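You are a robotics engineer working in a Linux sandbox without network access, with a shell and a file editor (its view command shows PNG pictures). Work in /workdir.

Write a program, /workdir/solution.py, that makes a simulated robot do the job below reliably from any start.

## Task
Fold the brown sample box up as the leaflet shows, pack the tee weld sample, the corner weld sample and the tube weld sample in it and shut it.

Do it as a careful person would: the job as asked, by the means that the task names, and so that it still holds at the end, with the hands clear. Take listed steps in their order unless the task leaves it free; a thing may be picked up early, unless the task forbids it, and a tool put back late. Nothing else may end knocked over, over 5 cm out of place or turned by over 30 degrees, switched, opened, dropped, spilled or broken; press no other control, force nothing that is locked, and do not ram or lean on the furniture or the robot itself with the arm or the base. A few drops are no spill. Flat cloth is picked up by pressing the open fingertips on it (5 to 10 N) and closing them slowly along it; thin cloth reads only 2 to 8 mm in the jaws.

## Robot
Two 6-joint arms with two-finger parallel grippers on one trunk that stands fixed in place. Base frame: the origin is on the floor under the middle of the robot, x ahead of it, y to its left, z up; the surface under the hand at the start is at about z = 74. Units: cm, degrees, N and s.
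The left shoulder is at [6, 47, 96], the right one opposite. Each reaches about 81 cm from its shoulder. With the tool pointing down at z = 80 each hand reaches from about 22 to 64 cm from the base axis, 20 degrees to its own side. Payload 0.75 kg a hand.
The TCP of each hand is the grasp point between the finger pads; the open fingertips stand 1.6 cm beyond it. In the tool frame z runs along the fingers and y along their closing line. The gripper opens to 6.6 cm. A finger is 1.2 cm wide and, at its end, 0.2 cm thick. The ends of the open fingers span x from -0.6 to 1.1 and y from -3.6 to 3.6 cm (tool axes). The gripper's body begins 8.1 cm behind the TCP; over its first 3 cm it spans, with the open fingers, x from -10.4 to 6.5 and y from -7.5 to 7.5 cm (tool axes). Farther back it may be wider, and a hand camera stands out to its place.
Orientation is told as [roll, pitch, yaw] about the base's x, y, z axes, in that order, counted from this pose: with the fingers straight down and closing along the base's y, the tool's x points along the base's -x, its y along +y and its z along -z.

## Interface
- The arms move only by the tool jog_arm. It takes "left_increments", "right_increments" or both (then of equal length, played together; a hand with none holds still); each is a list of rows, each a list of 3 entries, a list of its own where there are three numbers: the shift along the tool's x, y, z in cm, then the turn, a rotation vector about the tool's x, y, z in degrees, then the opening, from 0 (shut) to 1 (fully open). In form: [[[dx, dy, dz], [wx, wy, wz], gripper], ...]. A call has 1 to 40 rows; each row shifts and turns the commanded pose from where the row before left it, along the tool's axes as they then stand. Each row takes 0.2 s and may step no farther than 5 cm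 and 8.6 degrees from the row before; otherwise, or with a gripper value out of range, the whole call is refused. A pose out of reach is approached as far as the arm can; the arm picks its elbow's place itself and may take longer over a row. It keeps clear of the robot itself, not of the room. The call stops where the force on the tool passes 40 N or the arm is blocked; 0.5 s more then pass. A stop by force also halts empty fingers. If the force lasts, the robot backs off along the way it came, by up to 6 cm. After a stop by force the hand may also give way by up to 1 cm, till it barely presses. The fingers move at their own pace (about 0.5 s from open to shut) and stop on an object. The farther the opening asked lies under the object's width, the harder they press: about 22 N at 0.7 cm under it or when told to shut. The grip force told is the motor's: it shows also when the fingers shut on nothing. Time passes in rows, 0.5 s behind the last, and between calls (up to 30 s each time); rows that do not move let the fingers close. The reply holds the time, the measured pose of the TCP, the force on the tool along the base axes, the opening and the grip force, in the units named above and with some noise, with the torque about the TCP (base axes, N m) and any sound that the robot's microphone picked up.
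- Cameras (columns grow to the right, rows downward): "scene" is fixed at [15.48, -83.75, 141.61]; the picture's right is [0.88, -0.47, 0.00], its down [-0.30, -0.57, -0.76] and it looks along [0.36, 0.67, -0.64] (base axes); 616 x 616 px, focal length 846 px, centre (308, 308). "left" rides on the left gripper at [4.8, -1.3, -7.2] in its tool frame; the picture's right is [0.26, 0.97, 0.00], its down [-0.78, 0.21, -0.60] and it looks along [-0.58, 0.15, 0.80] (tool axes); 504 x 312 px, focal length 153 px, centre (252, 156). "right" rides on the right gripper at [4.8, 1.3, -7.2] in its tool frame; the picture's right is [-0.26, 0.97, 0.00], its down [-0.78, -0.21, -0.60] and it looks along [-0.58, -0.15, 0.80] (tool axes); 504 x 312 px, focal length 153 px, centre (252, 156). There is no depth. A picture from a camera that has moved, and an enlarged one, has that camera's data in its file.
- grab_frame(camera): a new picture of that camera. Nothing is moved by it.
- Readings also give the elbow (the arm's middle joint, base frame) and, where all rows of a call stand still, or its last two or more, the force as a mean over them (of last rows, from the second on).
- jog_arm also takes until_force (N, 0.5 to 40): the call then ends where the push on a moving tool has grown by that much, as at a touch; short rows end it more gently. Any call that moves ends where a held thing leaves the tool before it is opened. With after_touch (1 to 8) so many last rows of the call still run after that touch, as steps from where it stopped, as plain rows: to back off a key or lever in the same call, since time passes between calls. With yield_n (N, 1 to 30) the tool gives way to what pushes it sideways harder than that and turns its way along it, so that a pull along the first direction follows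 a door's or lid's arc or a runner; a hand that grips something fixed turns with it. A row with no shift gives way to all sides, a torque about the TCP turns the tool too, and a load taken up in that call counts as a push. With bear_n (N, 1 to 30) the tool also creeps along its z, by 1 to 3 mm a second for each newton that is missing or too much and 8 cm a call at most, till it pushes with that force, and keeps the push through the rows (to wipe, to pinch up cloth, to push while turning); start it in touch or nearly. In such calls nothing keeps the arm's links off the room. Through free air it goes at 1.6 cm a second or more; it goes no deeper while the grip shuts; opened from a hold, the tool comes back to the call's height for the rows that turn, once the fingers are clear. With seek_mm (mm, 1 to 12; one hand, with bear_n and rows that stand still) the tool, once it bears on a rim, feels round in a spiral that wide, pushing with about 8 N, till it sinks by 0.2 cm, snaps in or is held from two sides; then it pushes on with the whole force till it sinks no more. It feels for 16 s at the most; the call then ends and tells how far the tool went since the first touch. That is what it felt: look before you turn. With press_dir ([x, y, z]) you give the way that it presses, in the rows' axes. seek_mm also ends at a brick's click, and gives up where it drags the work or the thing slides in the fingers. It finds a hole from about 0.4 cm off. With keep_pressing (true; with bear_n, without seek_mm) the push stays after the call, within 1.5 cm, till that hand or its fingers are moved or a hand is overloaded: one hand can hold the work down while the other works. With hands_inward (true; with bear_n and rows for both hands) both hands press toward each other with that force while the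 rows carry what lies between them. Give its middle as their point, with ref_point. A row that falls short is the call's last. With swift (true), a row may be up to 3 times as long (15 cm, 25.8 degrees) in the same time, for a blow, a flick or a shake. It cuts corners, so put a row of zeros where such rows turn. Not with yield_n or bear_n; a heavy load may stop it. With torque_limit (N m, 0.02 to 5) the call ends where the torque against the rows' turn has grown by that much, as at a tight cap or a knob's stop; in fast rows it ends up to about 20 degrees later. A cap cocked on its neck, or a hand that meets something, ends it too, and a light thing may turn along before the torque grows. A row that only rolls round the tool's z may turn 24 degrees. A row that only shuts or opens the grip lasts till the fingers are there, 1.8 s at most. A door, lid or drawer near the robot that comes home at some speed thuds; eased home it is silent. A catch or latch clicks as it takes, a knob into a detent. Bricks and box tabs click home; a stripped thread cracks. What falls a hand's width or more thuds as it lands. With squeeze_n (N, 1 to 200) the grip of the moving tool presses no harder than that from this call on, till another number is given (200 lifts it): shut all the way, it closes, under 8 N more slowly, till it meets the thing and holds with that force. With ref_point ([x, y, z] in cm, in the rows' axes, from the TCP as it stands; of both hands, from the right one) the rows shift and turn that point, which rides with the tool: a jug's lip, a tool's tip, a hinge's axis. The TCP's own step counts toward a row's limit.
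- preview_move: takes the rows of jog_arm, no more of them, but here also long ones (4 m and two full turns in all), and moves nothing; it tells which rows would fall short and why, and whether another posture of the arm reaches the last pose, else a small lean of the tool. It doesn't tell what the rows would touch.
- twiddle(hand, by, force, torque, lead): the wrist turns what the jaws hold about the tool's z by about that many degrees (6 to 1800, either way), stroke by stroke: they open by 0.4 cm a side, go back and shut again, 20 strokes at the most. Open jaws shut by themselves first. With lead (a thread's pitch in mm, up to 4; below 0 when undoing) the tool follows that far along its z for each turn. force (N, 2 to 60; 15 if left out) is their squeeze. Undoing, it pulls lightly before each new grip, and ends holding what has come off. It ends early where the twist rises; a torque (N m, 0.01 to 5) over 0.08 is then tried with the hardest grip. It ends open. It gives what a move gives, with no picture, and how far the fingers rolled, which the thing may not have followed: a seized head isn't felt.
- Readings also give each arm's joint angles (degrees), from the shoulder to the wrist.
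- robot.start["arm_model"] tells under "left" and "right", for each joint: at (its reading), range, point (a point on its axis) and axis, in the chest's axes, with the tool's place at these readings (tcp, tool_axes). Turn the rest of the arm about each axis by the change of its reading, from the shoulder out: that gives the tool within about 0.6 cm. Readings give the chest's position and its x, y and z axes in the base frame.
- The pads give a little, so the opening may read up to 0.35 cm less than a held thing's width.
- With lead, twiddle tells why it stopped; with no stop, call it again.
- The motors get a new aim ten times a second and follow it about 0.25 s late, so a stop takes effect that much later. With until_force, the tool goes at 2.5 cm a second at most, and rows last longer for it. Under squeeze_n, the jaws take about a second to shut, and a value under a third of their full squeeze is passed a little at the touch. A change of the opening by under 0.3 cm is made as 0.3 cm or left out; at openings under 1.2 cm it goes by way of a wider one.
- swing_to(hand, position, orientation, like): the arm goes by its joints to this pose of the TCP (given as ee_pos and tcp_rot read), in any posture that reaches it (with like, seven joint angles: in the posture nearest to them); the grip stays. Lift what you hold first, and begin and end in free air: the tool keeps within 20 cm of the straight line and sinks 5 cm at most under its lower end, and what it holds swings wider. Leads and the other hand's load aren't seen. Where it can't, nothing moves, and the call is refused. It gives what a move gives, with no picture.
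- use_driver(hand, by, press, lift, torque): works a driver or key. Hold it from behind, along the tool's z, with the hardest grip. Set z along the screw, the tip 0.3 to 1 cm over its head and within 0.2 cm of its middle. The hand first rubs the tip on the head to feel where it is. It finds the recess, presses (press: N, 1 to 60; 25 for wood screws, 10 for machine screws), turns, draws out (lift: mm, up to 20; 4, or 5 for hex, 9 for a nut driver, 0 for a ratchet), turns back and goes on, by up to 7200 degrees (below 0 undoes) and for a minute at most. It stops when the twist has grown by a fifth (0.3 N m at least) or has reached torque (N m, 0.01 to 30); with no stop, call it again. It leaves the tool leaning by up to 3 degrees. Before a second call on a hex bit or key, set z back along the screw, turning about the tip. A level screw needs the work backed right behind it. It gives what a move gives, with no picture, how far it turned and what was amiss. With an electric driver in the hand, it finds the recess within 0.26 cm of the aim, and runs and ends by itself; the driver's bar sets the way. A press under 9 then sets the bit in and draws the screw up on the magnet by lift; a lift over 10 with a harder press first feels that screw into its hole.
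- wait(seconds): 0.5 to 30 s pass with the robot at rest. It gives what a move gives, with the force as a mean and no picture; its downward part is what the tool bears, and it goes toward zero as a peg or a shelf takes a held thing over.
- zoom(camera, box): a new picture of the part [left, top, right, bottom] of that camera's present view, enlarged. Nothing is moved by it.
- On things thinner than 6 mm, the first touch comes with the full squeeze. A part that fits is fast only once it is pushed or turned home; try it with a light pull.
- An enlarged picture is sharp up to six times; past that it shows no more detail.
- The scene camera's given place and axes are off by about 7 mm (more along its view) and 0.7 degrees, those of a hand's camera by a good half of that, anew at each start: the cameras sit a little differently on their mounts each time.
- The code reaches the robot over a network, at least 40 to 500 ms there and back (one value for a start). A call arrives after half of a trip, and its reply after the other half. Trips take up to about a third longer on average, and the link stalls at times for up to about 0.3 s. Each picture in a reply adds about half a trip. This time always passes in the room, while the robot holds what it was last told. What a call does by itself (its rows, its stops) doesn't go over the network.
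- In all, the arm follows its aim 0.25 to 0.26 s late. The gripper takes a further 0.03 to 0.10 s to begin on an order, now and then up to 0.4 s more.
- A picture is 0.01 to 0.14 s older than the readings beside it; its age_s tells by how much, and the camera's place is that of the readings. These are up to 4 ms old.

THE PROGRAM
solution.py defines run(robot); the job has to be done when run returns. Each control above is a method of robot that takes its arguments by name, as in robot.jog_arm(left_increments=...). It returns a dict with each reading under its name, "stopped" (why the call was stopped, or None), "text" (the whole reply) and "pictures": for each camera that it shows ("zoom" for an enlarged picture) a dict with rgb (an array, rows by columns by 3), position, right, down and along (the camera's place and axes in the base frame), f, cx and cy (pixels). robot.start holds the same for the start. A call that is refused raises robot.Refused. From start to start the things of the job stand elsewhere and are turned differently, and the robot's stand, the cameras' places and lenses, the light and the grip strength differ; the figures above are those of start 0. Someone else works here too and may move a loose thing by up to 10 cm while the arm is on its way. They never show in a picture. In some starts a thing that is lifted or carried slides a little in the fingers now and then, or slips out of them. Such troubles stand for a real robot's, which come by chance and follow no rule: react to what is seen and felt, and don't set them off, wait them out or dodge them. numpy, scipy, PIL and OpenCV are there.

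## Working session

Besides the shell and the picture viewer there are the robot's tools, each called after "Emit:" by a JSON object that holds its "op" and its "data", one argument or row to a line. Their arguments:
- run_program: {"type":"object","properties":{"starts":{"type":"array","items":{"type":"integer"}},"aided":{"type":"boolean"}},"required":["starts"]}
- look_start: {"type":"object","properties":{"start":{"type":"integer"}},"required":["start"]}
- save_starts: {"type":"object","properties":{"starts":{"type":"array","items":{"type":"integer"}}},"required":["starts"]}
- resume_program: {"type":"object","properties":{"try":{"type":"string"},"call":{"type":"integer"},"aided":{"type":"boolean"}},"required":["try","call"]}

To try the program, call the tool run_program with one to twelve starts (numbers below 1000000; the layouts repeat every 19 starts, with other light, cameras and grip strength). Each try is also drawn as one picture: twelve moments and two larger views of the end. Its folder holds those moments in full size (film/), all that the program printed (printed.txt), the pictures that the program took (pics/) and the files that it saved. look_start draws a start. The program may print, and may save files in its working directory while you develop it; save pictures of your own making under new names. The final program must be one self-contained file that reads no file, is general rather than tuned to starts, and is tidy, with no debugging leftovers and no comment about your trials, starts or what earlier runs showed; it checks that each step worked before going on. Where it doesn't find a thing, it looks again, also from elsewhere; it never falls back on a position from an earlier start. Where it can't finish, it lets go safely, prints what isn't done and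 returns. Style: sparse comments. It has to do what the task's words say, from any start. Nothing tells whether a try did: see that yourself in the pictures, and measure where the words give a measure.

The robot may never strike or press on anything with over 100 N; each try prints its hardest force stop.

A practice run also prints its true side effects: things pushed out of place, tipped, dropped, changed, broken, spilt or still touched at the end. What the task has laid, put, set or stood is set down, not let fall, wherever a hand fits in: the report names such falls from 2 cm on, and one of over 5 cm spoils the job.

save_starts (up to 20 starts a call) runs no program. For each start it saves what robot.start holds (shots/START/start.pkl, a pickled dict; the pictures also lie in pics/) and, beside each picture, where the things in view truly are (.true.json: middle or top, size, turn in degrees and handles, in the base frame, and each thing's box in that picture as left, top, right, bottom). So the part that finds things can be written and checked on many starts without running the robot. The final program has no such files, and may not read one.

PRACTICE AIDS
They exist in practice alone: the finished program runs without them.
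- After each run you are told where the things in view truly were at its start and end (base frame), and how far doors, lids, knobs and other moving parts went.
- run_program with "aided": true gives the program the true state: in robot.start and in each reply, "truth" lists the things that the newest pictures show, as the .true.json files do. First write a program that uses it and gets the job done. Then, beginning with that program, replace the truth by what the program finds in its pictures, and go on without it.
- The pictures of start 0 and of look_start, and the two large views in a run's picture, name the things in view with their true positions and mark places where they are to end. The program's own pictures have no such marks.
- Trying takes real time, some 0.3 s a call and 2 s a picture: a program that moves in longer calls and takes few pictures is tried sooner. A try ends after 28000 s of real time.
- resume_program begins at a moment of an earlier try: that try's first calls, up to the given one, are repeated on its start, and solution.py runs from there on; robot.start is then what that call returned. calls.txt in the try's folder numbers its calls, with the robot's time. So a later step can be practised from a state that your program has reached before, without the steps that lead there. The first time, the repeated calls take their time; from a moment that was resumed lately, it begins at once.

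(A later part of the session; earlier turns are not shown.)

```bash
cd /workdir; cat src/c_box.py src/d_sight.py
```

```text
# ---------------------------------------------------------------- the box

TABLE = 74.0
HALF_CARD = 0.15
SIDE_X, SIDE_END, EAR_Y, WALL_Y, HEIGHT = 9.15, 13.05, 5.32, 5.65, 3.91
TOP_Y, INNER_Y, INNER_END = 9.56, 10.24, 13.81
WING_X, WING_END, FLAP_Y, FLAP_END = 8.77, 11.83, 19.87, 22.9


def mirrored(half):
    return half + [(-x, y) for x, y in half[::-1]]


def blank_panels():
    """Per panel: parent, direction away from its crease, the crease's distance, outline on the flat blank."""
    panels = {
        'base': (None, (0, -1), -WALL_Y, mirrored([(SIDE_X, -WALL_Y), (SIDE_X, WALL_Y)])),
        'front': ('base', (0, -1), WALL_Y, mirrored([(9.27, -TOP_Y), (9.27, -6.18), (SIDE_X, -WALL_Y)])),
        'top': ('front', (0, -1), TOP_Y, mirrored([(8.85, -INNER_Y), (8.85, -TOP_Y)])),
        'inner': ('top', (0, -1), INNER_Y, mirrored([(8.56, -INNER_END), (8.85, -INNER_Y)])),
        'back': (None, (0, 1), WALL_Y, mirrored([(SIDE_X, WALL_Y), (SIDE_X, TOP_Y)])),
        'lid': ('back', (0, 1), TOP_Y, mirrored([(WING_X, TOP_Y), (WING_X, FLAP_Y)])),
        'flap': ('lid', (0, 1), FLAP_Y, mirrored([(8.2, FLAP_Y), (7.08, FLAP_END)]))}
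    for s in (1, -1):
        for name, parent, away, crease, outline in (
                ('side', 'base', (s, 0), SIDE_X, [(SIDE_X, -5.33), (SIDE_END, -5.33), (SIDE_END, 5.33), (SIDE_X, 5.33)]),
                ('front ear', ('side', s), (0, -1), EAR_Y,
                 [(9.47, -10.27), (11.82, -10.27), (12.85, -8.28), (12.85, -EAR_Y), (9.47, -EAR_Y)]),
                ('back ear', ('side', s), (0, 1), EAR_Y, [(9.48, EAR_Y), (12.85, EAR_Y), (12.85, 7.95), (11.87, 9.9), (9.48, 9.9)]),
                ('tab', 'inner', None, 0, [(3.46, -14.11), (6.57, -14.11), (6.75, -INNER_END), (3.29, -INNER_END)]),
                ('wing', 'lid', (s, 0), WING_X, [(WING_X, 10.15), (9.35, 10.3), (9.97, 10.71), (10.61, 11.42), (11.23, 12.32),
                                                 (WING_END, 13.56), (WING_END, 17.94), (WING_X, 19.13)])):
            panels[name, s] = (parent, away, crease, [(s * x, y) for x, y in outline][::s])
    return panels


class Panel:
    def __init__(self, parent, away, crease, outline):
        self.parent, self.away = parent, away and vec(*away, 0)
        self.pivot = away and self.away * crease + UP * HALF_CARD
        self.corners = np.c_[outline, np.full(len(outline), HALF_CARD)]
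        sides = np.roll(self.corners, -1, 0) - self.corners
        self.normals = np.array([unit(np.cross(d, UP)) for d in sides])
        counts = (np.linalg.norm(sides, axis=1) / 0.4).astype(int)
        self.rim = np.array([a + d * (i + 0.5) / n for a, d, n in zip(self.corners, sides, counts) for i in range(n)])
        self.rim_normals = np.repeat(self.normals, counts, 0)
        middle = self.corners.mean(0)
        self.spots = np.r_[self.rim[::4], (self.rim[::10] + middle) / 2, [middle]]

    def holds(self, points):
        return (points @ self.normals.T < (self.corners * self.normals).sum(1)).all(-1)


PANELS = {name: Panel(*data) for name, data in blank_panels().items()}
CREASES = [name for name, panel in PANELS.items() if panel.away is not None]


class Box:
    """Place (x, y, yaw) and crease angles. Its own axes: X along the long side, Y towards the lid.
    The angles of the base and the back wall both count from the table, about the crease between them."""

    def __init__(self, place, angles=()):
        self.place = np.array(place, float)
        self.angles = {**dict.fromkeys(CREASES, 0.), **dict(angles)}
        self.origin, self.axes = vec(*self.place[:2], TABLE), rz(self.place[2])

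    def bent(self, angles):
        return Box(self.place, {**self.angles, **angles})

    def world(self, p):
        return self.origin + np.asarray(p, float) @ self.axes.T

    def local(self, p):
        return (np.asarray(p, float) - self.origin) @ self.axes

    def frames(self):
        frames = {None: (self.axes, self.origin)}
        for name, panel in PANELS.items():
            R, t = frames[panel.parent]
            if self.angles.get(name):
                Q = turn(np.cross(panel.away, UP) * self.angles[name])
                R, t = R @ Q, t + R @ (panel.pivot - Q @ panel.pivot)
            frames[name] = (R, t)
        del frames[None]
        return frames


def card_depth(frames, eye, rays):
    """How far along each ray the nearest panel lies."""
    depth = np.full(len(rays), np.inf)
    for name, (R, t) in frames.items():
        o, d = (eye - t) @ R, rays @ R
        far = (HALF_CARD - o[2]) / np.where(np.abs(d[:, 2]) < 1e-6, 1e-6, d[:, 2])
        depth = np.where((far > 0) & (far < depth) & PANELS[name].holds(o + d * far[:, None]), far, depth)
    return depth


# ---------------------------------------------------------------- pictures

FINGER_EDGES = [[(0.96, 3.27, 1.61), (1.52, 4.31, -1.)], [(0.96, 3.27, 1.61), (-0.06, 3.27, 1.61)],
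                [(-0.06, 3.27, 1.61), (-0.96, 3.51, -1.)]]


def sample(image, uv, order=1):
    return map_coordinates(image, [uv[..., 1] - 0.5, uv[..., 0] - 0.5], order=order)


class View:
    """A picture, sorted into card and table, with the pose that its camera is believed to have."""

    def __init__(self, picture, arm=None):
        self.f, self.centre, self.arm = picture['f'], vec(picture['cx'], picture['cy']), arm
        self.eye = vec(*picture['position'])
        self.axes = np.stack([picture['right'], picture['down'], picture['along']], 1)
        self.given = (self.eye, self.axes)
        if arm:
            p, R = arm.told
            self.q, self.gap = arm.q, arm.gap
            self.given = ((self.eye - p) @ R - TIP, R.T @ self.axes)
        self.rgb = picture['rgb'].astype(np.float32)
        r, g, b = cv2.split(cv2.GaussianBlur(self.rgb, (0, 0), 0.7))
        total = r + g + b + 1
        self.card = (r - b > 0.1 * total) & (r > g) & (g > b) & (r > 45)
        self.table = (g - r > 0.06 * total) & (b - r > 0.05 * total) & (total > 90)
        self.brown = self.card & (r - b > 0.15 * total)
        self.paper = (r >= b - 0.02 * total) & (r - b < 0.12 * total) & (total > 270)
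        self.kind = self.card.astype(np.float32) - self.table
        self.tone = self.rgb[..., 0] - 0.3 * self.rgb[..., 2]

    def pose(self, mount, offset=None):
        eye, axes_ = self.given[0] + mount[:3], turn(mount[3:]) @ self.given[1]
        if self.arm:
            p, R = self.arm.fk(self.q + offset)
            eye, axes_ = p + R @ eye, R @ axes_
        return eye, axes_

    def project(self, points, pose=None):
        eye, axes_ = pose or (self.eye, self.axes)
        d = (points - eye) @ axes_
        return self.centre + self.f * d[..., :2] / np.maximum(d[..., 2:], 0.01)

    def rays(self, uv):
        return np.c_[(uv - self.centre) / self.f, np.ones(len(uv))] @ self.axes.T

    def shows(self, uv, margin=0):
        return ((uv > margin) & (uv < vec(*self.card.shape[::-1]) - margin)).all(-1)

    def outline(self, frames):
        """Rim points that should stand out against the table: panel index, flat point, pixel and outward normal."""
        index, flat, here, beside, out = [], [], [], [], []
        for i, (name, (R, t)) in enumerate(frames.items()):
            rim, normals = PANELS[name].rim, PANELS[name].rim_normals
            along = np.cross(UP, normals)
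            away = np.cross(along, rim - (self.eye - t) @ R)
            away *= np.sign((away * normals).sum(1))[:, None]
            points = rim + np.outer(np.sign(away[:, 2]), UP * HALF_CARD)
            index += [i] * len(rim)
            flat.append(points)
            for store, p in ((here, points), (beside, points + 0.01 * along), (out, points + 1e-3 * away)):
                store.append(self.project(p @ R.T + t))
        index, flat, uv = np.array(index), np.concatenate(flat), np.concatenate(here)
        n = (np.concatenate(beside) - uv)[:, ::-1] * [1, -1]
        n *= (np.sign((n * (np.concatenate(out) - uv)).sum(1)) / (np.linalg.norm(n, axis=1) + 1e-9))[:, None]
        keep = self.shows(uv, 4)
        for step in (0.5, 3.5):
            keep[keep] = np.isinf(card_depth(frames, self.eye, self.rays(uv[keep] + step * n[keep])))
        return index[keep], flat[keep], uv[keep], n[keep]

    def edges(self, uv, n, reach):
        """The nearest step from card to table along each normal: how far off, and whether there is one."""
        s = np.arange(-reach - 3, reach + 3.1, 0.5)
        line = uv[:, None] + n[:, None] * s[:, None]
        kind, tone = sample(self.kind, line, 0), sample(self.tone, line)
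        drop = np.maximum(tone[:, 5:-7] - tone[:, 7:-5], 0) * (kind[:, 1:-11] > 0) * (kind[:, 11:-1] < 0)
        s = s[6:-6]
        nearest = s[np.where(drop > 4, np.abs(s), np.inf).argmin(1)]
        drop = drop * (np.abs(s - nearest[:, None]) < 3.1)
        weight = np.maximum(drop - 0.6 * drop.max(1, initial=0)[:, None], 0)
        return weight @ s / (weight.sum(1) + 1e-9), drop.max(1, initial=0) > 4


def align(views, model, spread, reaches):
    """Fits model(x) -> (box, camera poses) to the outlines. Gives x, its covariance, and outline points matched and missed."""
    x, spread = np.zeros(len(spread)), np.array(spread, float)
    for reach in reaches:
        box, poses = model(x)
        frames, pairs = box.frames(), []
        for view, pose in zip(views, poses):
            view.eye, view.axes = pose
            index, flat, uv, n = view.outline(frames)
            off, found = view.edges(uv, n, reach)
            pairs.append((index[found], flat[found], (uv + n * off[:, None])[found], n[found]))
        scale = max(0.5, reach / 5)

        def misses(x):
            box, poses = model(x)
            R, t = map(np.array, zip(*box.frames().values()))
            return np.concatenate([((view.project(np.einsum('nij,nj->ni', R[index], flat) + t[index], pose) - uv) * n).sum(1)
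                                   for view, pose, (index, flat, uv, n) in zip(views, poses, pairs)])

        for _ in range(3):
            miss = misses(x)
            weight = 1 / (scale**2 + miss**2) / 4
            J = np.array([misses(x + 1e-3 * e) - miss for e in np.eye(len(x))]).T * 1e3
            cover = np.linalg.inv(J.T * weight @ J + np.diag(spread**-2))
            x = x - cover @ (J.T * weight @ miss + x / spread**2)
    box, poses = model(x)
    frames, matched, missed = box.frames(), 0, 0
    for view, pose in zip(views, poses):
        view.eye, view.axes = pose
        _, _, uv, n = view.outline(frames)
        off, found = view.edges(uv, n, 2)
        matched += (found & (np.abs(off) < 1.2)).sum()
        missed += ((sample(view.kind, uv - 3 * n, 0) < 0) | (sample(view.kind, uv + 3 * n, 0) > 0)).sum()
    return x, cover, matched, missed


def place_camera(view, box, shift=2., twist=4., reaches=(40, 25, 15, 8, 4, 2, 2)):
    eye, axes_ = view.eye, view.axes
    return align([view], lambda x: (box, [(eye + x[:3], turn(x[3:]) @ axes_)]), [shift] * 3 + [twist] * 3, reaches)


def place_box(views, box, loose=(), shift=1., reaches=(16, 8, 4, 2, 2)):
    """The box as the views show it; loose tells how many degrees each uncertain crease may be off."""
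    loose, poses = dict(loose), [(view.eye, view.axes) for view in views]

    def model(x):
        return Box(box.place + x[:3], {**box.angles, **{k: box.angles[k] + d for k, d in zip(loose, x[3:])}}), poses

    x, cover, matched, missed = align(views, model, [shift, shift, 4 * shift, *loose.values()], reaches)
    return model(x)[0], matched, missed


GRID = np.stack(np.meshgrid(np.arange(0, 110, 0.5), np.arange(-75, 75, 0.5), [TABLE], indexing='ij'), -1)[:, :, 0]


def from_above(view, image, height=0.):
    return sample(image.astype(np.float32), view.project(GRID + UP * height))


def blank_guesses(views):
    """The likeliest place of the flat blank, and the likeliest with the lid the other way."""
    seen = sum(from_above(view, view.kind) for view in views)
    seen = np.pad(np.clip(seen, -1, 1), 54)
    cells = np.stack(np.meshgrid(*[np.arange(-54, 55) / 2] * 2, [0.], indexing='ij'), -1)[:, :, 0]
    guesses = []
    for yaw in range(0, 360, 4):
        shape = sum(panel.holds(cells @ rz(yaw)) for panel in PANELS.values()).clip(0, 1).astype(np.float32)
        score = cv2.matchTemplate(seen, 2 * shape - cv2.dilate(shape, np.ones((11, 11))), cv2.TM_CCORR)
        guesses.append((score.max(), *GRID[np.unravel_index(score.argmax(), score.shape)][:2], wrap(yaw)))
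    best = max(guesses)
    return [Box(g[1:]) for g in (best, max(g for g in guesses if abs(wrap(g[3] - best[3])) > 120))]


def find_leaflet(views):
    """Balls that cover the leaflet's board, known by its two large drawings and its foot on the table; or None."""
    across = np.arange(-20.5, 21, 0.5)
    drawn = (np.abs(across + 9.7) < 5) | (np.abs(across - 10.4) < 5)
    rows = [('table', 0, -1.2, across), ('paper', 0, 0.9, across), ('brown', 4, 2.3, across[drawn]), ('paper', 4, 2.3, across[~drawn])]
    maps = [np.pad(np.max([from_above(v, getattr(v, kind), z) for v in views], 0), 44) for kind, z, _, _ in rows]
    best = (0.,)
    for yaw in range(-180, 1, 3):
        score = 1
        for seen, (_, _, back, line) in zip(maps, rows):
            cells = np.round(2 * np.c_[line, np.full(len(line), back)] @ rz(yaw)[:2, :2].T).astype(int) + 44
            kernel = np.zeros((89, 89), np.float32)
            kernel[tuple(cells.T)] = 1
            score = score * cv2.matchTemplate(seen, kernel / kernel.sum(), cv2.TM_CCORR)
        best = max(best, (score.max(), *GRID[np.unravel_index(score.argmax(), score.shape)], yaw))
    note('leaflet', np.round(best, 2))
    if best[0] < 0.15:
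        return None
    face = np.array([(a, 0.5 * b + 2, 0.866 * b - 1) for a in np.linspace(-19, 19, 11) for b in np.linspace(1, 28, 8)])
    return np.c_[vec(*best[1:4]) + face @ rz(best[4]).T, np.full(len(face), 3.3)]


def finger_edges(views):
    """Points on the edges of the open fingers: where they are on the hand, their pixels and normals."""
    view = views[0]
    image = np.median([v.rgb[..., 1] for v in views], 0)
    ends = np.array([np.multiply(edge, [1, s, 1]) - TIP for s in (1, -1) for edge in FINGER_EDGES])
    points = ends[:, :1] + np.linspace(0.2, 0.7, 8)[:, None] * (ends[:, 1:] - ends[:, :1])
    inside = np.repeat([[(0.35, 3.6 * s, 0.3) - TIP] for s in (1, -1)], 3, 0)
    best = None
    for rise in np.arange(-1.2, 1.3, 0.2):
        pose = (view.given[0] + view.given[1][:, 2] * rise, view.given[1])
        uv = view.project(points, pose)
        n = np.array([unit(line[-1] - line[0])[::-1] * [1, -1] for line in uv])[:, None]
        n = n * np.sign(((uv - view.project(inside, pose)) * n).sum(-1))[..., None]
        shifts = np.stack(np.meshgrid(*[np.arange(-26, 27.)] * 2), -1).reshape(-1, 1, 1, 2)
        score = (sample(image, uv + shifts + 1.5 * n) - sample(image, uv + shifts - 1.5 * n)).clip(-40, 40).mean((1, 2))
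        if best is None or score.max() > best[0]:
            best = (score.max(), uv + shifts[score.argmax()], n)
    _, uv, n = best
    s = np.arange(-3, 3.1, 0.25)
    line = sample(image, uv[..., None, :] + n[..., None, :] * s[:, None])
    rise = line[..., 4:] - line[..., :-4]
    weight = np.maximum(rise - 0.6 * rise.max(-1, keepdims=True), 1e-9)
    return points, uv + n * (weight @ s[2:-2] / weight.sum(-1))[..., None], n


def calibrate(arms, sightings, boxes):
    """Joint offsets, camera mounts and the blank's places from (view, covariance, index of the place) sightings."""
    fingers = {h: finger_edges([v for v, _, _ in sightings if v.arm is arms[h] and v.gap > 6.4]) for h in HANDS}
    first = {h: next(v for v, _, _ in sightings if v.arm is arms[h]) for h in HANDS}
    noise = np.diag([0.08] * 3 + [0.2] * 3)**2
    whiten = [np.linalg.cholesky(np.linalg.inv(cover + noise)).T for _, cover, _ in sightings]
    spread = np.tile([2.5] * 6 + [0.5] * 3 + [0.4] * 3, 2)

    def misses(x):
        own = dict(zip(HANDS, x[:24].reshape(2, 2, 6)))
        out = [x[:24] / spread]
        for (view, _, k), W in zip(sightings, whiten):
            box, (offset, mount) = Box(boxes[k].place + x[24 + 3 * k:27 + 3 * k]), own[view.arm.name]
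            eye, axes_ = view.pose(mount, offset)
            out.append(W @ np.r_[boxes[k].world(box.local(eye)) - view.eye, turn_of(boxes[k].axes @ box.axes.T @ axes_ @ view.axes.T)])
        for h, (points, uv, n) in fingers.items():
            view, mount = first[h], own[h][1]
            out.append(((view.project(points, (view.given[0] + mount[:3], turn(mount[3:]) @ view.given[1])) - uv) * n).sum(-1).ravel() / 2)
        return np.concatenate(out)

    fit = least_squares(misses, np.zeros(24 + 3 * len(boxes)), loss='soft_l1', f_scale=1.5)
    for h, (offset, mount) in zip(HANDS, fit.x[:24].reshape(2, 2, 6)):
        arms[h].offset, arms[h].mount = offset, mount
    note('calibrated', fit.cost, 'of', len(fit.fun), fit.x)
    return [Box(box.place + d) for box, d in zip(boxes, fit.x[24:].reshape(-1, 3))]
```

```bash
cd /workdir; cat src/e_job.py
```

```text
# ---------------------------------------------------------------- moving about and looking

OTHER = {'left': 'right', 'right': 'left'}


def tool(facing, lean=0., towards=0.):
    """Fingers down with the hand's camera on the side `facing`, the hand then leant over `towards`; both are bearings."""
    return turn(vec(-sin(towards), cos(towards), 0) * lean) @ rz(facing + 180) @ DOWN


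def apart(a, b):
    """The least gap between two sets of balls, over any leading axes."""
    far = (a[..., :3]**2).sum(-1)[..., None] + (b[..., :3]**2).sum(-1)[..., None, :] - 2 * a[..., :3] @ b[..., :3].swapaxes(-1, -2)
    return (np.sqrt(np.maximum(far, 0)) - a[..., 3:] - b[..., None, :, 3]).min((-1, -2))


def in_step(free):
    """The quickest way through a table of which steps of two routes may be held at once, or None."""
    ways = {(0, 0): [(0, 0)]}
    for i, j in np.argwhere(free):
        before = [ways[k] for k in ((i - 1, j - 1), (i - 1, j), (i, j - 1)) if k in ways]
        if before:
            ways[i, j] = min(before, key=len) + [(i, j)]
    return ways.get((free.shape[0] - 1, free.shape[1] - 1))


class Bench:
    def __init__(self, robot):
        self.robot, self.rig = robot, Rig(robot)
        self.box = self.anchor = self.holding = None
        self.leaflet = np.zeros((0, 4))

    def room(self, bodies):
        """Clearance of an arm from the table, the robot's stand and the leaflet."""
        x, _, z, radius = np.moveaxis(bodies[..., 6:, :], -1, 0)
        stand = (np.hypot(np.maximum(x - 17.5, 0), np.maximum(z - 83.5, 0)) - radius).min((-1, -2))
        gap = np.minimum(stand, (z - radius)[..., 0, :].min(-1) - TABLE)
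        return np.minimum(gap, apart(bodies[..., 0, :, :], self.leaflet)) if len(self.leaflet) else gap

    def card_balls(self, angles=()):
        if self.box is None:
            return np.array([(40, 0, TABLE, 0.)])
        points = np.concatenate([PANELS[name].spots @ R.T + t for name, (R, t) in self.box.bent(dict(angles)).frames().items()])
        return np.c_[points, np.full(len(points), 0.3)]

    def route(self, arm, p, R, rise, back):
        """Joint angles along a way that goes up and out to the arm's own side, across by the joints, and back down."""
        def leg(p, R, near):
            top = vec(*p[:2], max(p[2], TABLE + rise))
            return [arm.ik(point, R, near) for point in [p] + [top] * int(top[2] > p[2]) + [top + vec(0, arm.side * back, 0)] * (back > 0)]

        end = arm.solve(p, R)
        if end is None:
            raise Trouble('the %s hand cannot reach %s' % (arm.name, np.round(p)))
        knots = leg(*arm.goal, arm.q + arm.offset) + leg(p, R, end)[::-1]
        if any(q is None for q in knots):
            return None
        route = knots[:1]
        for a, b in zip(knots, knots[1:]):
            poses = [arm.fk(a + (b - a) * t) for t in np.linspace(0, 1, 5)]
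            n = max(max(np.linalg.norm(P - p_) / 4, np.linalg.norm(turn_of(R_.T @ Q)) / 14) for (p_, R_), (P, Q) in zip(poses, poses[1:]))
            route += [a + (b - a) * t for t in np.linspace(0, 1, int(np.ceil(4 * n)) + 1)[1:]]
        return route

    def routes(self, hand, goal, card):
        """A hand's routes that keep clear of the room and the card, with the arm's balls along them."""
        arm, found = self.rig[hand], []
        if goal is None:
            return [([None], arm.bodies(arm.q + arm.offset, arm.grip, arm.push)[None])]
        for back in (0, 7, 15):
            clear = []
            for rise in (0, 7, 10, 14, 19, 25):
                route = self.route(arm, *goal[:2], rise, back)
                if route is not None and len(clear) < 2:
                    balls = np.array([arm.bodies(q, max(arm.grip, goal[2])) for q in route])
                    gaps = np.c_[self.room(balls) - 1, apart(balls[:, 0], card) - 1, balls[:, 0, 0, 2] - TABLE - 5]
                    if (gaps > np.minimum(np.minimum(gaps[0], gaps[-1]), 0.5) - 0.4).all():
                        clear.append((route, balls))
            found += clear
        return found

    def travel(self, **goals):
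        """Takes hands through free air to (p, R, opening), given in the base frame."""
        card, best = self.card_balls(), None
        pairs = product(*[self.routes(h, goals.get(h), card) for h in HANDS])
        for (left, a), (right, b) in sorted(pairs, key=lambda pair: max(len(route) for route, _ in pair)):
            if best is None or max(len(left), len(right)) < len(best):
                gaps = apart(a[:, None], b).min(-1)
                steps = in_step(gaps > min(2.5, gaps[0, 0] - 0.3, gaps[-1, -1] - 0.3))
                if steps and (best is None or len(steps) < len(best)):
                    best = [{'left': left[i], 'right': right[j]} for i, j in steps]
        if best is None:
            raise Trouble('there is no free way for the hands')
        self.rig.play({h: [(*self.rig[h].fk(step[h]), goals[h][2], np.zeros(3)) for step in best[1:] or best] for h in goals}, free=True, swift=True)

    def view(self, hand):
        arm = self.rig[hand]
        view = View(self.robot.grab_frame(camera=hand)['pictures'][hand], arm)
        view.eye, view.axes = view.pose(arm.mount, arm.offset)
        return view

    def sight(self, view, box, **options):
        x, cover, matched, missed = place_camera(view, box, **options)
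        return cover if matched > 50 and missed < 0.1 * matched else None

    def find_blank(self, views):
        scores = []
        for box in blank_guesses(views):
            score = 0
            for view in views:
                pose = (view.eye, view.axes)
                _, _, matched, missed = place_camera(view, box)
                view.eye, view.axes = pose
                score += matched - 2 * missed
            scores.append((score, box))
        score, box = max(scores, key=lambda s: s[0])
        return box if score > 100 else None

    def outlooks(self, hand, count):
        """Postures from which a hand's camera sees much of the blank, unlike each other and in a short round."""
        arm, rng, found = self.rig[hand], np.random.default_rng(0), []
        rim = self.box.world(np.concatenate([PANELS[name].corners for name in PANELS if name != 'base']))
        for _ in range(1500):
            R = tool(rng.uniform(-110, 110) + 90 * arm.side, rng.uniform(0, 35), rng.uniform(0, 360))
            p = self.box.world((0, 4, rng.uniform(8, 18))) + rz(90 * arm.side + rng.uniform(-70, 70))[:, 0] * rng.uniform(0, 26)
            q = arm.solve(p, R)
            if arm.ease(q) > 10 and self.room(arm.bodies(q, 1)) > 3:
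                d = (rim - p - R @ arm.camera[0]) @ R @ arm.camera[1]
                u, v = (d[:, :2] / np.maximum(d[:, 2:], 0.1)).T
                seen = (np.abs(u) < 1.55) & (v > -0.97) & ((v < -0.3) | (np.abs(u) < 0.3) & (v < 0.5))
                found.append(((seen / np.maximum(np.linalg.norm(d, axis=1), 22)).sum(), q, p, R))
        found = sorted(found, key=lambda f: -f[0])[:max(len(found) // 4, count)]
        if not found:
            raise Trouble('the %s hand cannot look at the blank' % hand)
        chosen = found[:1]
        while len(chosen) < count:
            chosen.append(max(found, key=lambda f: min(np.linalg.norm((f[1] - c[1]) * [2, 2, 2, 1, 1, 0.5]) for c in chosen)))
        chosen.sort(key=lambda f: f[1][5])
        if abs(chosen[0][1][5] - arm.q[5]) > abs(chosen[-1][1][5] - arm.q[5]):
            chosen.reverse()
        return [(p, R, 1) for _, _, p, R in chosen]

    def aside(self, hand):
        return vec(30, 33 * self.rig[hand].side, TABLE + 20), tool(90 * self.rig[hand].side), 1

    def survey(self):
        """Looks at the flat blank from several sides, which also tells how the arms and cameras truly sit."""
        sightings = []
        for h in HANDS:
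            for i, goal in enumerate(self.outlooks(h, 5)):
                self.travel(**{h: goal}, **({} if i else {OTHER[h]: self.aside(OTHER[h])}))
                view = self.view(h)
                cover = self.sight(view, self.box)
                note(h, 'sighted' if cover is not None else 'lost')
                if cover is not None:
                    sightings.append((view, cover, 0))
        self.box, = calibrate(self.rig.arms, sightings, [self.box])
        for arm in self.rig.arms.values():
            arm.goal = arm.pose()

    def go(self, step=1.5, spin=6., free=False, rest=0, gently=False, squeeze=None, **ways):
        """Moves hands through waypoints (p, R, opening, push) given in the box's axes; None keeps a value."""
        B = self.box.axes
        maps = (self.box.world, lambda R: B @ R, float, lambda f: B @ vec(*f))
        ways = {h: [[None if v is None else f(v) for v, f in zip(point, maps)] for point in (way if isinstance(way, list) else [way])]
                for h, way in ways.items()}
        self.rig.move(ways, step, spin, free, rest, gently=gently, **({'squeeze_n': squeeze} if squeeze else {}))
        self.follow()

    def follow(self):
        """The card goes along with the fingertip that holds it down."""
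        if self.anchor:
            hand, before = self.anchor
            now = self.rig[hand].pose()[0]
            self.box = Box(self.box.place + (now - before) * [1, 1, 0], self.box.angles)
            self.anchor = (hand, now)

    def hover(self, **goals):
        self.travel(**{h: (self.box.world(p), self.box.axes @ R, grip) for h, (p, R, grip) in goals.items()})

    def tip(self, hand):
        return self.box.local(self.rig[hand].pose()[0])

    def relook(self, hands, loose=()):
        views = [self.view(h) for h in hands]
        box, matched, missed = place_box(views, self.box, loose)
        note('relook', hands, box.place - self.box.place, matched, missed, {k: round(box.angles[k]) for k in dict(loose)})
        self.box = box
```

```bash
cd /workdir; cat src/f_fold.py
```

```text
# ---------------------------------------------------------------- folding

NO_PUSH = (0, 0, 0)


def bearing(deg):
    return vec(cos(deg), sin(deg), 0)


def ear(s, t):
    return 'front ear' if t < 0 else 'back ear', s


def lowest(R):
    """How far a corner of the shut fingertips hangs below their middle."""
    return 0.5 * abs(R[2, 0]) + 0.2 * abs(R[2, 1])


def resistance(length, angle, radius):
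    """The force, at this radius, that bends a fresh crease of this length to the angle."""
    return 0.0165 * length * min(angle, 9 + 0.4 * angle) / radius


class Plane:
    """The upright plane across a crease: u runs outward from the crease, z up."""

    def __init__(self, origin, outward, flip, tilt):
        self.origin, self.outward, self.out, self.flip, self.tilt = vec(*origin, 0), outward, bearing(outward), flip, tilt
        self.floor = 0.11 + 0.5 * abs(sin(tilt))

    def vector(self, u, z):
        return self.out * u + UP * z

    def finger(self, u, z, lean, gap, push=(0, 0), outer=True):
        """The waypoint that puts the outer (or inner) fingertip at (u, z), the jaws closing in this plane."""
        R = tool(self.outward + 90 * self.flip, lean, self.outward) @ ry(self.tilt * self.flip)
        p = self.origin + self.vector(u, z) + self.vector(-cos(lean), sin(lean)) * gap / 2 * (1 if outer else -1)
        return p, R, gap / SPAN, self.vector(*push)

    def outer(self, box, arm):
        """Where the outer fingertip is, as (u, z)."""
        p, R = arm.pose()
        tips = box.local([p + R[:, 1] * arm.gap / 2, p - R[:, 1] * arm.gap / 2]) - self.origin
        return vec(*max((tip @ self.out, tip[2]) for tip in tips))

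    def on_arc(self, radius, angle, lean, gap, inward, onward, shift=0., above=0.):
        c, s = cos(angle), sin(angle)
        return self.finger(shift + radius * c + above * s, self.floor + radius * s - above * c, lean, gap,
                           (-inward * c - onward * s, -inward * s + onward * c))


class Hold:
    """The waypoints by which a hand comes to hold the card: its shut fingertips press on it, or its jaws take a wall."""

    def __init__(self, p, R, force=18., wall=False):
        grip, none, self.wall = 0.45 * wall, np.zeros(3), wall
        self.way = [(p + UP * (5 + wall), R, grip, none), (p + UP, R, grip, none), (p, R, grip, none), (p, R, 0., -force * UP)]

    def like(self, other):
        return all(np.allclose(a, b) for a, b in zip(self.way[-1], other.way[-1]))


class Folder(Bench):
    def postures(self, hand, way):
        """Balls of an arm along a way in the box's axes, and the margin that the arm has there."""
        arm, balls, margin, q = self.rig[hand], [], 9, None
        for p, R, grip, *rest in way:
            before, q = q, arm.solve(self.box.world(p), self.box.axes @ R)
            if arm.ease(q) < 0 or before is not None and np.abs(q - before).max() > 120:
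                return None, -9
            balls.append(arm.bodies(q, grip, self.box.axes @ rest[0] if rest else None))
            margin = min(margin, arm.ease(q) / 4, self.room(balls[-1]))
        return np.concatenate(balls, 1), margin

    def tip_holds(self, spots, away):
        """Ways for the shut fingers to press the card on the table, with how much each is liked."""
        for spot, lean, towards, facing in product(spots, (12, 26, 40), range(-90, 91, 30), range(0, 360, 45)):
            R = tool(away + towards + facing, lean, away + towards)
            p = vec(*spot, 2 * HALF_CARD + lowest(R))
            yield Hold(p, R), 0.3 * cos(facing) - 0.005 * lean

    def wall_holds(self):
        """Ways for the jaws to take the front wall or a side of the tray."""
        for flip in (0, 180):
            for x, lean in ((0, 0), (5, 0), (5, 20), (5, 40), (0, 30)):
                for s in (1, -1):
                    yield Hold(vec(s * x, -5.3, 1.7), tool(flip, s * lean, 0), 0, True), 0
            for s, (y, lean) in product((1, -1), ((-2.5, 0), (-2, 20), (-0.5, 40))):
                yield Hold(vec(s * SIDE_X, y, 1.7), tool(90 + flip, lean, -90), 0, True), 0

    def share(self, ways, holds, folded=()):
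        """Chooses the working hand, the best of its ways, and how the other hand is to hold the card down."""
        best, holds, card = (0,), list(holds), np.r_[self.card_balls(), self.card_balls(folded)]
        card, high = (np.r_[card[card[:, 2] > TABLE + z], [(0, 0, 0, 0)]] for z in (1, 6))
        for hand in HANDS:
            tried = [(i, *self.postures(hand, way)) for i, (way, _) in enumerate(ways)]
            tried = sorted((t for t in tried if t[2] > 0), key=lambda t: ways[t[0]][1] - min(t[2], 3))[:12]
            for hold, bonus in holds if tried else ():
                balls, room = self.postures(OTHER[hand], hold.way[2:])
                if room > 0:
                    room = min(room, apart(balls[0][balls[0, :, 2] > TABLE + 6.5 * hold.wall], card) + 1.5,
                               apart(balls[0], high) + 0.7)
                if self.holding and self.holding[0] != hand and self.holding[1].like(hold):
                    hold, bonus = self.holding[1], 1.
                for key, swept, margin in tried if room > 0 else ():
                    least = min(margin, room, apart(swept, balls).min(), 3)
                    if least > 0:
                        best = max(best, (least + bonus - ways[key][1] + 0.1 * min(margin, 6) + 9, hand, key, hold, least), key=lambda b: b[0])
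        if len(best) == 1:
            raise Trouble('the hands cannot both get at the box')
        p, R = best[3].way[2][:2]
        note('share', best[1], best[2], 'margin', best[4], 'hold', p, -R[:, 2], R[:, 0])
        self.margin = best[4]
        return best[1:4]

    def let_go(self):
        if self.holding:
            hand, hold = self.holding
            shift = self.tip(hand) - hold.way[-1][0]
            self.anchor = None
            self.go(**{hand: [(p + shift * [1, 1, 0], *rest) for p, *rest in hold.way[-2::-1]]})
            self.holding = None

    def set_up(self, hand, start, hold, loose=()):
        """Brings the worker to its start and the other hand down on the card, after a fresh look."""
        other = OTHER[hand]
        if self.holding and self.holding[1] is hold:
            try:
                self.hover(**{hand: start})
                return self.relook([hand], loose)
            except Trouble:
                pass
        self.let_go()
        self.hover(**{hand: start, other: hold.way[0][:3]})
        self.relook(HANDS, loose)
        self.go(**{other: hold.way[1]}, free=True)
        self.anchor = (other, self.rig[other].pose()[0])
        self.go(**{other: hold.way[2:]}, step=0.5, rest=3 * hold.wall)
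        self.holding = (other, hold)

    def pick_edge(self, hand, plane, reach, angle, force=5.):
        """Lifts a flat panel by friction on its cut edge, so that it stays off the table when let go. Gives the table's height."""
        arm, start = self.rig[hand], reach + 0.4
        self.go(**{hand: plane.finger(start, 1.3, 8, SPAN)}, free=True)
        for depth in (0.5, 0.9):
            self.go(**{hand: plane.finger(start, plane.floor - depth, 8, SPAN)}, step=0.5)
            table = plane.outer(self.box, arm)[1]
            if table > plane.floor - depth + 0.25:
                break
        self.go(**{hand: plane.finger(start - 0.6, table - 0.65, 8, SPAN - 1.2, (-force, 0))}, rest=2)
        note('table', table, depth, 'edge', plane.outer(self.box, arm))
        self.go(**{hand: plane.finger(start - 0.65, table + 0.6, 8, SPAN - 1.2, (-force, 0))}, step=0.11, gently=True)
        note('off', plane.outer(self.box, arm))
        way = []
        for a in np.linspace(20, angle, 3):
            stroke, carry = 0.6 + min(reach * (1 - cos(a)) + a / 150, 1.2), max(reach * (1 - cos(a)) + a / 150 - 1.2, 0)
            way.append(plane.finger(start - stroke - carry, table + reach * sin(a), 8, SPAN - 2 * stroke, (-force * cos(a), 0)))
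        self.go(**{hand: way}, step=0.6)
        note('lifted', plane.outer(self.box, arm), reach * sin(angle), angs(tparse(self.robot.grab_frame(camera=hand))))
        self.go(**{hand: [plane.finger(reach * cos(0.7 * angle) + 0.3, reach * sin(0.8 * angle), 8, SPAN), plane.finger(reach + 0.6, 1.5, 8, SPAN)]}, step=0.8)
        return table

    def side_way(self, plane):
        reach = SIDE_END - SIDE_X
        way = [plane.finger(reach + 0.5, plane.floor, 8, SPAN)]
        for a, below, force in ((7, 0.5, 2), (14, 0.7, 3), (22, 0.85, 3), (32, 1, 3), (45, 1.2, 2.8), (60, 1.2, 2.2), (75, 1.1, 2)):
            way.append(plane.finger(reach * cos(a) + 0.15 * sin(a) - 0.14 * below, plane.floor + reach * sin(a) - below, 8, SPAN, (-force, 0)))
        return way + [plane.on_arc(2.9, a, 8, SPAN, 0, force, 0, -0.15) for a, force in ((90, 2), (105, 2), (120, 2), (135, 2.5), (150, 4))]

    def side(self, s, peak=150):
        """Folds a side well past upright and holds it there a while, so that it springs back to upright."""
        name, reach = ('side', s), SIDE_END - SIDE_X
        planes = [Plane((s * SIDE_X, 0), 90 - 90 * s, flip, tilt) for flip in (1, -1) for tilt in (0, 10, -10, 20, -20)]
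        hand, i, hold = self.share([(self.side_way(p), abs(p.tilt) / 25) for p in planes], self.tip_holds([(-3 * s, 0), (-6 * s, 0)], 90 + 90 * s))
        plane = planes[i]
        self.set_up(hand, plane.finger(reach + 0.5, 5, 8, SPAN)[:3], hold)
        table = self.pick_edge(hand, plane, reach, 42)
        way = self.side_way(plane)
        self.go(**{hand: way[0]}, step=0.6)
        self.go(**{hand: way[1:]}, step=0.5)
        for force in (6, 8, 10, 12, 14, 14, 14):
            u, z = plane.outer(self.box, self.rig[hand])
            angle = np.degrees(np.arctan2(z - table - HALF_CARD, u))
            note('  angle', angle, angs(tparse(self.robot.grab_frame(camera=hand))))
            if angle > 155 and force == 6:
                raise Trouble('the side did not come up')
            if angle > peak - 2:
                break
            self.go(**{hand: plane.on_arc(2.9, peak, 8, SPAN, 0, force, 0, -0.15)}, rest=3)
        self.go(**{hand: plane.on_arc(2.9, peak, 8, SPAN, 0, 3, 0, -0.15)})
        self.rig.take(self.robot.wait(seconds=15))
        snap(self, (s * 9, 0, 2), 8, 'peak'); where(self)
        self.go(**{hand: [plane.on_arc(3, a, 8, SPAN, 0, 0, 0, -0.15) for a in (130, 110, 90)] + [plane.finger(2, z, 8, SPAN) for z in (3.5, 7)]})
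        self.box = self.box.bent({name: 88, ('front ear', s): -20, ('back ear', s): -20})
        self.relook(HANDS, {name: 10, ('front ear', s): 15, ('back ear', s): 15})
        snap(self, (s * 9, 0, 2), 8, 'rest')

    def ear_way(self, s, t, flip, tilt):
        """The jaws take the corner between side and ear, turn with it and squeeze it flat."""
        way, radius = [], 2.7
        for a in (self.box.angles[ear(s, t)] - 30, -20, 0, 25, 50, 75, 100, 120, 140, 158, 172):
            along, face = vec(-s * sin(a), t * cos(a), 0), vec(s * cos(a), t * sin(a), 0)
            lead = np.interp(a, (0, 90, 172), (0.6, 0.5, 0.15))
            on_ear = radius * along + lead * face
            on_side = vec(s * np.interp(a, (0, 60, 120, 172), (1.8, 1.3, 0.5, 0.15)), -t * radius, 0)
            across = on_ear - on_side
            towards = np.degrees(np.arctan2(-across[0] * s * t, across[1] * s * t))
            R = tool(towards + 90 - 90 * flip, tilt, towards)
            push = -face * resistance(3.4, max(a, 0), radius) * (a < 110)
            way.append((vec(s * SIDE_X, t * EAR_Y, 2.1) + (on_ear + on_side) / 2, R, min(1, np.linalg.norm(across) / SPAN), push))
        return way

    def ear(self, s, t):
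        kinds = list(product((1, -1), (15, 8, 0)))
        ways = [(self.ear_way(s, t, *k), (15 - k[1]) / 20) for k in kinds]
        hand, i, hold = self.share(ways, self.tip_holds([(-6 * s, 0), (-6 * s, -9), (-6 * s, 12)], 90 + 90 * s))
        way = ways[i][0]
        note(kinds[i])
        self.set_up(hand, (way[0][0] + UP * 4, *way[0][1:3]), hold)
        self.go(**{hand: way[0]}, free=True)
        self.go(**{hand: way[1:7]}, step=0.6)
        snap(self, (s * 9, t * 5, 2), 7, 'arc'); where(self, hand)
        self.go(**{hand: way[7:]}, step=0.6, rest=2)
        snap(self, (s * 9, t * 5, 2), 7, 'flat'); where(self, hand)
        back = [(p, R, grip, NO_PUSH) for p, R, grip, _ in way[-3:-8:-1]]
        self.go(**{hand: back + [(back[-1][0] + UP * 4,)]}, step=1.2)
        self.box = self.box.bent({ear(s, t): 88})
        self.relook(HANDS, {ear(s, t): 12, ('side', s): 8})
        snap(self, (s * 9, t * 5, 2), 7, 'rest')

    def right_sides(self):
        """Pushes both sides upright once more, as the other folds let them sag."""
        best = (0,)
        for s in (1, -1):
            options = {}
            for hand, t in zip(HANDS, (s, -s)):
                options[hand] = []
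                for facing, lean, towards in product(range(0, 360, 45), (15, 30), (-45, 0, 45)):
                    R = tool(facing, lean, 90 - 90 * t + towards)
                    way = [(vec(t * (SIDE_X + u), 0, z), R, 0, (-t * force, 0, 0)) for u, z, force in ((3, 6, 0), (3, 3, 0), (0, 3, 1), (2.5, 3, 0), (2.5, 7, 0))]
                    balls, margin = self.postures(hand, way[1:3])
                    if margin > 0:
                        turned = np.abs(self.rig[hand].solve(self.box.world(way[0][0]), self.box.axes @ R) - self.rig[hand].q).max()
                        options[hand].append((min(margin, 3) - turned / 200 - abs(sin(facing)) * -0.3 - (lean == 15) * 0.3, way, balls))
            for left, right in product(*[sorted(options[h], key=lambda o: -o[0])[:8] for h in HANDS]):
                best = max(best, (9 + left[0] + right[0] + min(apart(left[2], right[2]).min() - 4, 0) * 5, left[1], right[1]), key=lambda b: b[0])
        if len(best) == 1:
            raise Trouble('the hands cannot get at both sides')
        ways = dict(zip(HANDS, best[1:]))
        self.let_go()
        self.hover(**{h: way[0][:3] for h, way in ways.items()})
        self.go(**{h: way[1] for h, way in ways.items()}, free=True)
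        self.go(**{h: way[2] for h, way in ways.items()}, step=0.6)
        snap(self, (0, 0, 2), 14, 'up'); where(self)
        self.go(**{h: way[3:] for h, way in ways.items()})
        self.box = self.box.bent({('side', s): 87 for s in (1, -1)})
        self.relook(HANDS, {('side', s): 8 for s in (1, -1)})

    def raise_way(self, plane):
        reach, length = INNER_END - WALL_Y, 2 * SIDE_X
        way = [plane.finger(reach + 0.5, plane.floor, 8, SPAN)]
        for a, below, force in ((5, 0.7, 1.5), (12, 1, 2), (22, 1.2, 2), (32, 1.4, 2), (45, 1.6, 2), (60, 1.8, 1.8), (75, 2, 1.8), (90, 2.2, 2)):
            way.append(plane.finger(reach * cos(a) + 0.15 * sin(a) - 0.14 * below, plane.floor + reach * sin(a) - below, 8, SPAN, (-force, 0)))
        return way + [plane.finger(-1, 5.9, 8, SPAN, (-2.5, 0))]

    def raise_front(self):
        planes = [Plane((x, -WALL_Y), -90, flip, tilt) for x in (-2, 2) for flip in (1, -1) for tilt in (0, 10, -10, 20, -20)]
        hand, i, hold = self.share([(self.raise_way(p), abs(p.tilt) / 25) for p in planes], self.tip_holds([(-2, 4), (2, 4), (-5, 3), (5, 3)], 90))
        plane, reach = planes[i], INNER_END - WALL_Y
        self.set_up(hand, plane.finger(reach + 0.5, 5, 8, SPAN)[:3], hold)
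        self.pick_edge(hand, plane, reach, 48, 4)
        way = self.raise_way(plane)
        self.go(**{hand: way[0]}, step=0.8)
        snap(self, (0, -8, 2), 11, 'low'); where(self)
        self.go(**{hand: way[1:6]}, step=0.6)
        snap(self, (0, -8, 2), 11, 'lift'); where(self)
        self.go(**{hand: way[6:]}, step=0.6)
        snap(self, (0, -8, 2), 11, 'peak'); where(self)
        self.go(**{hand: [plane.finger(3, 6, 8, SPAN), plane.finger(8, 6, 8, SPAN), plane.finger(8, 10, 8, SPAN)]})
        self.box = self.box.bent({'front': 42, 'top': 10, 'inner': 10})
        self.relook(HANDS, {'front': 15, 'top': 8, 'inner': 8})
        snap(self, (0, -8, 2), 11, 'rest')

    def roll_way(self, plane):
        """One finger leads the inner wall over; the other stands behind the front wall and keeps it just short of upright."""
        f, t, i = (self.box.angles[k] for k in ('front', 'top', 'inner'))
        way = []
        for front, top, inner, at, lean, slack, push in (
                (f - 10, t, i, 2.7, 32, 1.5, (0, 0)), (70, max(t, 8), max(i, 4), 2.7, 32, 1.5, (-0.7, 0)),
                (90, max(t, 25), max(i, 10), 2.8, 30, 1.5, (-1.5, -0.5)), (91, max(t, 45), max(i, 10), 2.9, 30, 1.2, (-1.2, -1)),
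                (89, 60, max(i, 10), 2.7, 28, 1.5, (-0.5, -2.5)), (85, 74, max(i, 10), 2.5, 25, 1.2, (0.5, -3.5)),
                (85, 88, max(i, 14), 2.3, 18, 1, (0.5, -4)), (86, 90, max(i, 30), 2.5, 10, 0.8, (0.5, -4)),
                (87, 90, 48, 2.9, 2, 0.7, (0.5, -4)), (88, 90, 55, 3.4, -4, 0.5, (0.5, -3))):
            a = front + top + inner
            u, z = (HEIGHT * bearing(front) + 0.68 * bearing(front + top) + at * bearing(a) + HALF_CARD * bearing(a - 90))[:2]
            gap = (HALF_CARD - u * sin(front) + z * cos(front)) / sin(front + lean) + slack + (4.2 - z) * max(cos(front + lean), 0)
            way.append(plane.finger(u, z + HALF_CARD, lean, np.clip(gap, 0, SPAN), push, outer=False))
        return way + [plane.finger(-2.85, 0.5 + plane.floor, -4, 3.6, (0, -3), outer=False), plane.finger(-0.85, 0.7 + plane.floor, -4, 0.9, (-1.5, 0), outer=False)]

    def roll_front(self):
        planes = [Plane((x, -WALL_Y), -90, flip, tilt) for x in (-2, 2) for flip in (1, -1) for tilt in (0, 10, -10, 20, -20)]
        hand, i, hold = self.share([(self.roll_way(p), abs(p.tilt) / 25) for p in planes], self.tip_holds([(-2, 4), (2, 4), (-5, 3), (5, 3)], 90))
        way = self.roll_way(planes[i])
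        self.set_up(hand, (way[0][0] + vec(0, -1.5, 5), *way[0][1:3]), hold)
        self.go(**{hand: [(way[0][0] + vec(0, -1.5, 0),), way[0]]}, free=True)
        for a, b in ((1, 6), (6, 10), (10, 11)):
            self.go(**{hand: way[a:b]}, step=0.5, spin=4)
            snap(self, (0, -6, 3), 11, b); where(self, hand)
        for _ in range(2):
            high = self.tip(hand)[2] - way[-2][0][2]
            if high > 0.25:
                self.go(**{hand: (self.box.local(self.rig[hand].goal[0]) - UP * min(high, 0.6),)}, step=0.3)
                snap(self, (0, -6, 3), 11, 'down'); where(self, hand)
        self.go(**{hand: [way[-1], (None, None, 0)]}, step=0.15, rest=1)
        snap(self, (0, -6, 3), 11, 'closed'); where(self)
        self.rig.heard = ''
        for force in (20, 28, 30, 30):
            self.go(**{hand: (None, None, None, (0, 0, -force))}, rest=5)
            snap(self, (0, -6, 3), 11, force); where(self, hand)
            if 'click' in self.rig.heard:
                break
        p = self.tip(hand)
        self.go(**{hand: [(p, None, None, NO_PUSH), (None, None, 0.5), (p + UP * 5,), (None, None, 0)]})
        self.box = self.box.bent({k: 90 for k in ('front', 'top', 'inner', ('side', 1), ('side', -1), ('front ear', 1), ('front ear', -1))})
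        self.relook(HANDS, {'front': 15})
        snap(self, (0, -6, 3), 11, 'rest'); save(self, 'clicked')
        self.go(**{hand: (vec(p[0], -5.45, HEIGHT + 0.5),)}, step=0.5)
        for force in (10, 20, 30):
            self.go(**{hand: (None, None, None, (0, 0, -force))}, rest=3)
            snap(self, (0, -6, 3), 11, force); where(self, hand)
        self.go(**{hand: [(None, None, None, NO_PUSH), (vec(p[0], -5.45, 8),)]})
        snap(self, (0, -6, 3), 11, 'seated')

    def slide(self, target, spots, press=6, rub=2.5):
        """Drags the blank to a place with fingertips pressed on it at spots {hand: (x, y)}."""
        start = self.box
        change = np.r_[target[:2] - start.place[:2], wrap(target[2] - start.place[2])]
        boxes = [Box(start.place + change * t) for t in np.linspace(0, 1, 9)]
        ways = {}
        for h, spot in spots.items():
            arm = self.rig[h]
            R = tool(0, 20, 90 * arm.side + 20 * arm.side)
            points = [box.world((*spot, 2 * HALF_CARD + lowest(R))) for box in boxes]
            ways[h] = [(p, R, 0, rub * unit(b - a) - press * UP) for p, a, b in zip(points, points[:1] + points, points[1:2] + points[1:])]
        self.travel(**{h: (way[0][0] + UP * 5, *way[0][1:3]) for h, way in ways.items()})
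        self.rig.move({h: [(way[0][0] + UP,)] for h, way in ways.items()}, free=True)
        self.rig.move({h: [way[0][:3], (None, None, None, -press * UP)] for h, way in ways.items()}, step=0.5)
        snap(self, tag='down'); where(self)
        self.rig.move(ways, step=0.8)
        snap(self, tag='slid'); where(self)
        for _ in range(3):
            misses = {h: (way[-1][0] - self.rig[h].pose()[0]) * [1, 1, 0] for h, way in ways.items()}
            note(misses)
            if max(map(np.linalg.norm, misses.values())) < 0.5:
                break
            self.rig.move({h: [(self.rig[h].goal[0] + miss,)] for h, miss in misses.items()}, step=0.8)
        self.rig.move({h: [(self.rig[h].pose()[0], None, None, -press * UP), (self.rig[h].pose()[0] + UP, None, None, np.zeros(3)),
                           (self.rig[h].pose()[0] + UP * 6,)] for h in ways})
        self.box = Box(target, start.angles)
        self.relook(HANDS)
        snap(self, tag='up'); note(self.box.place)
```

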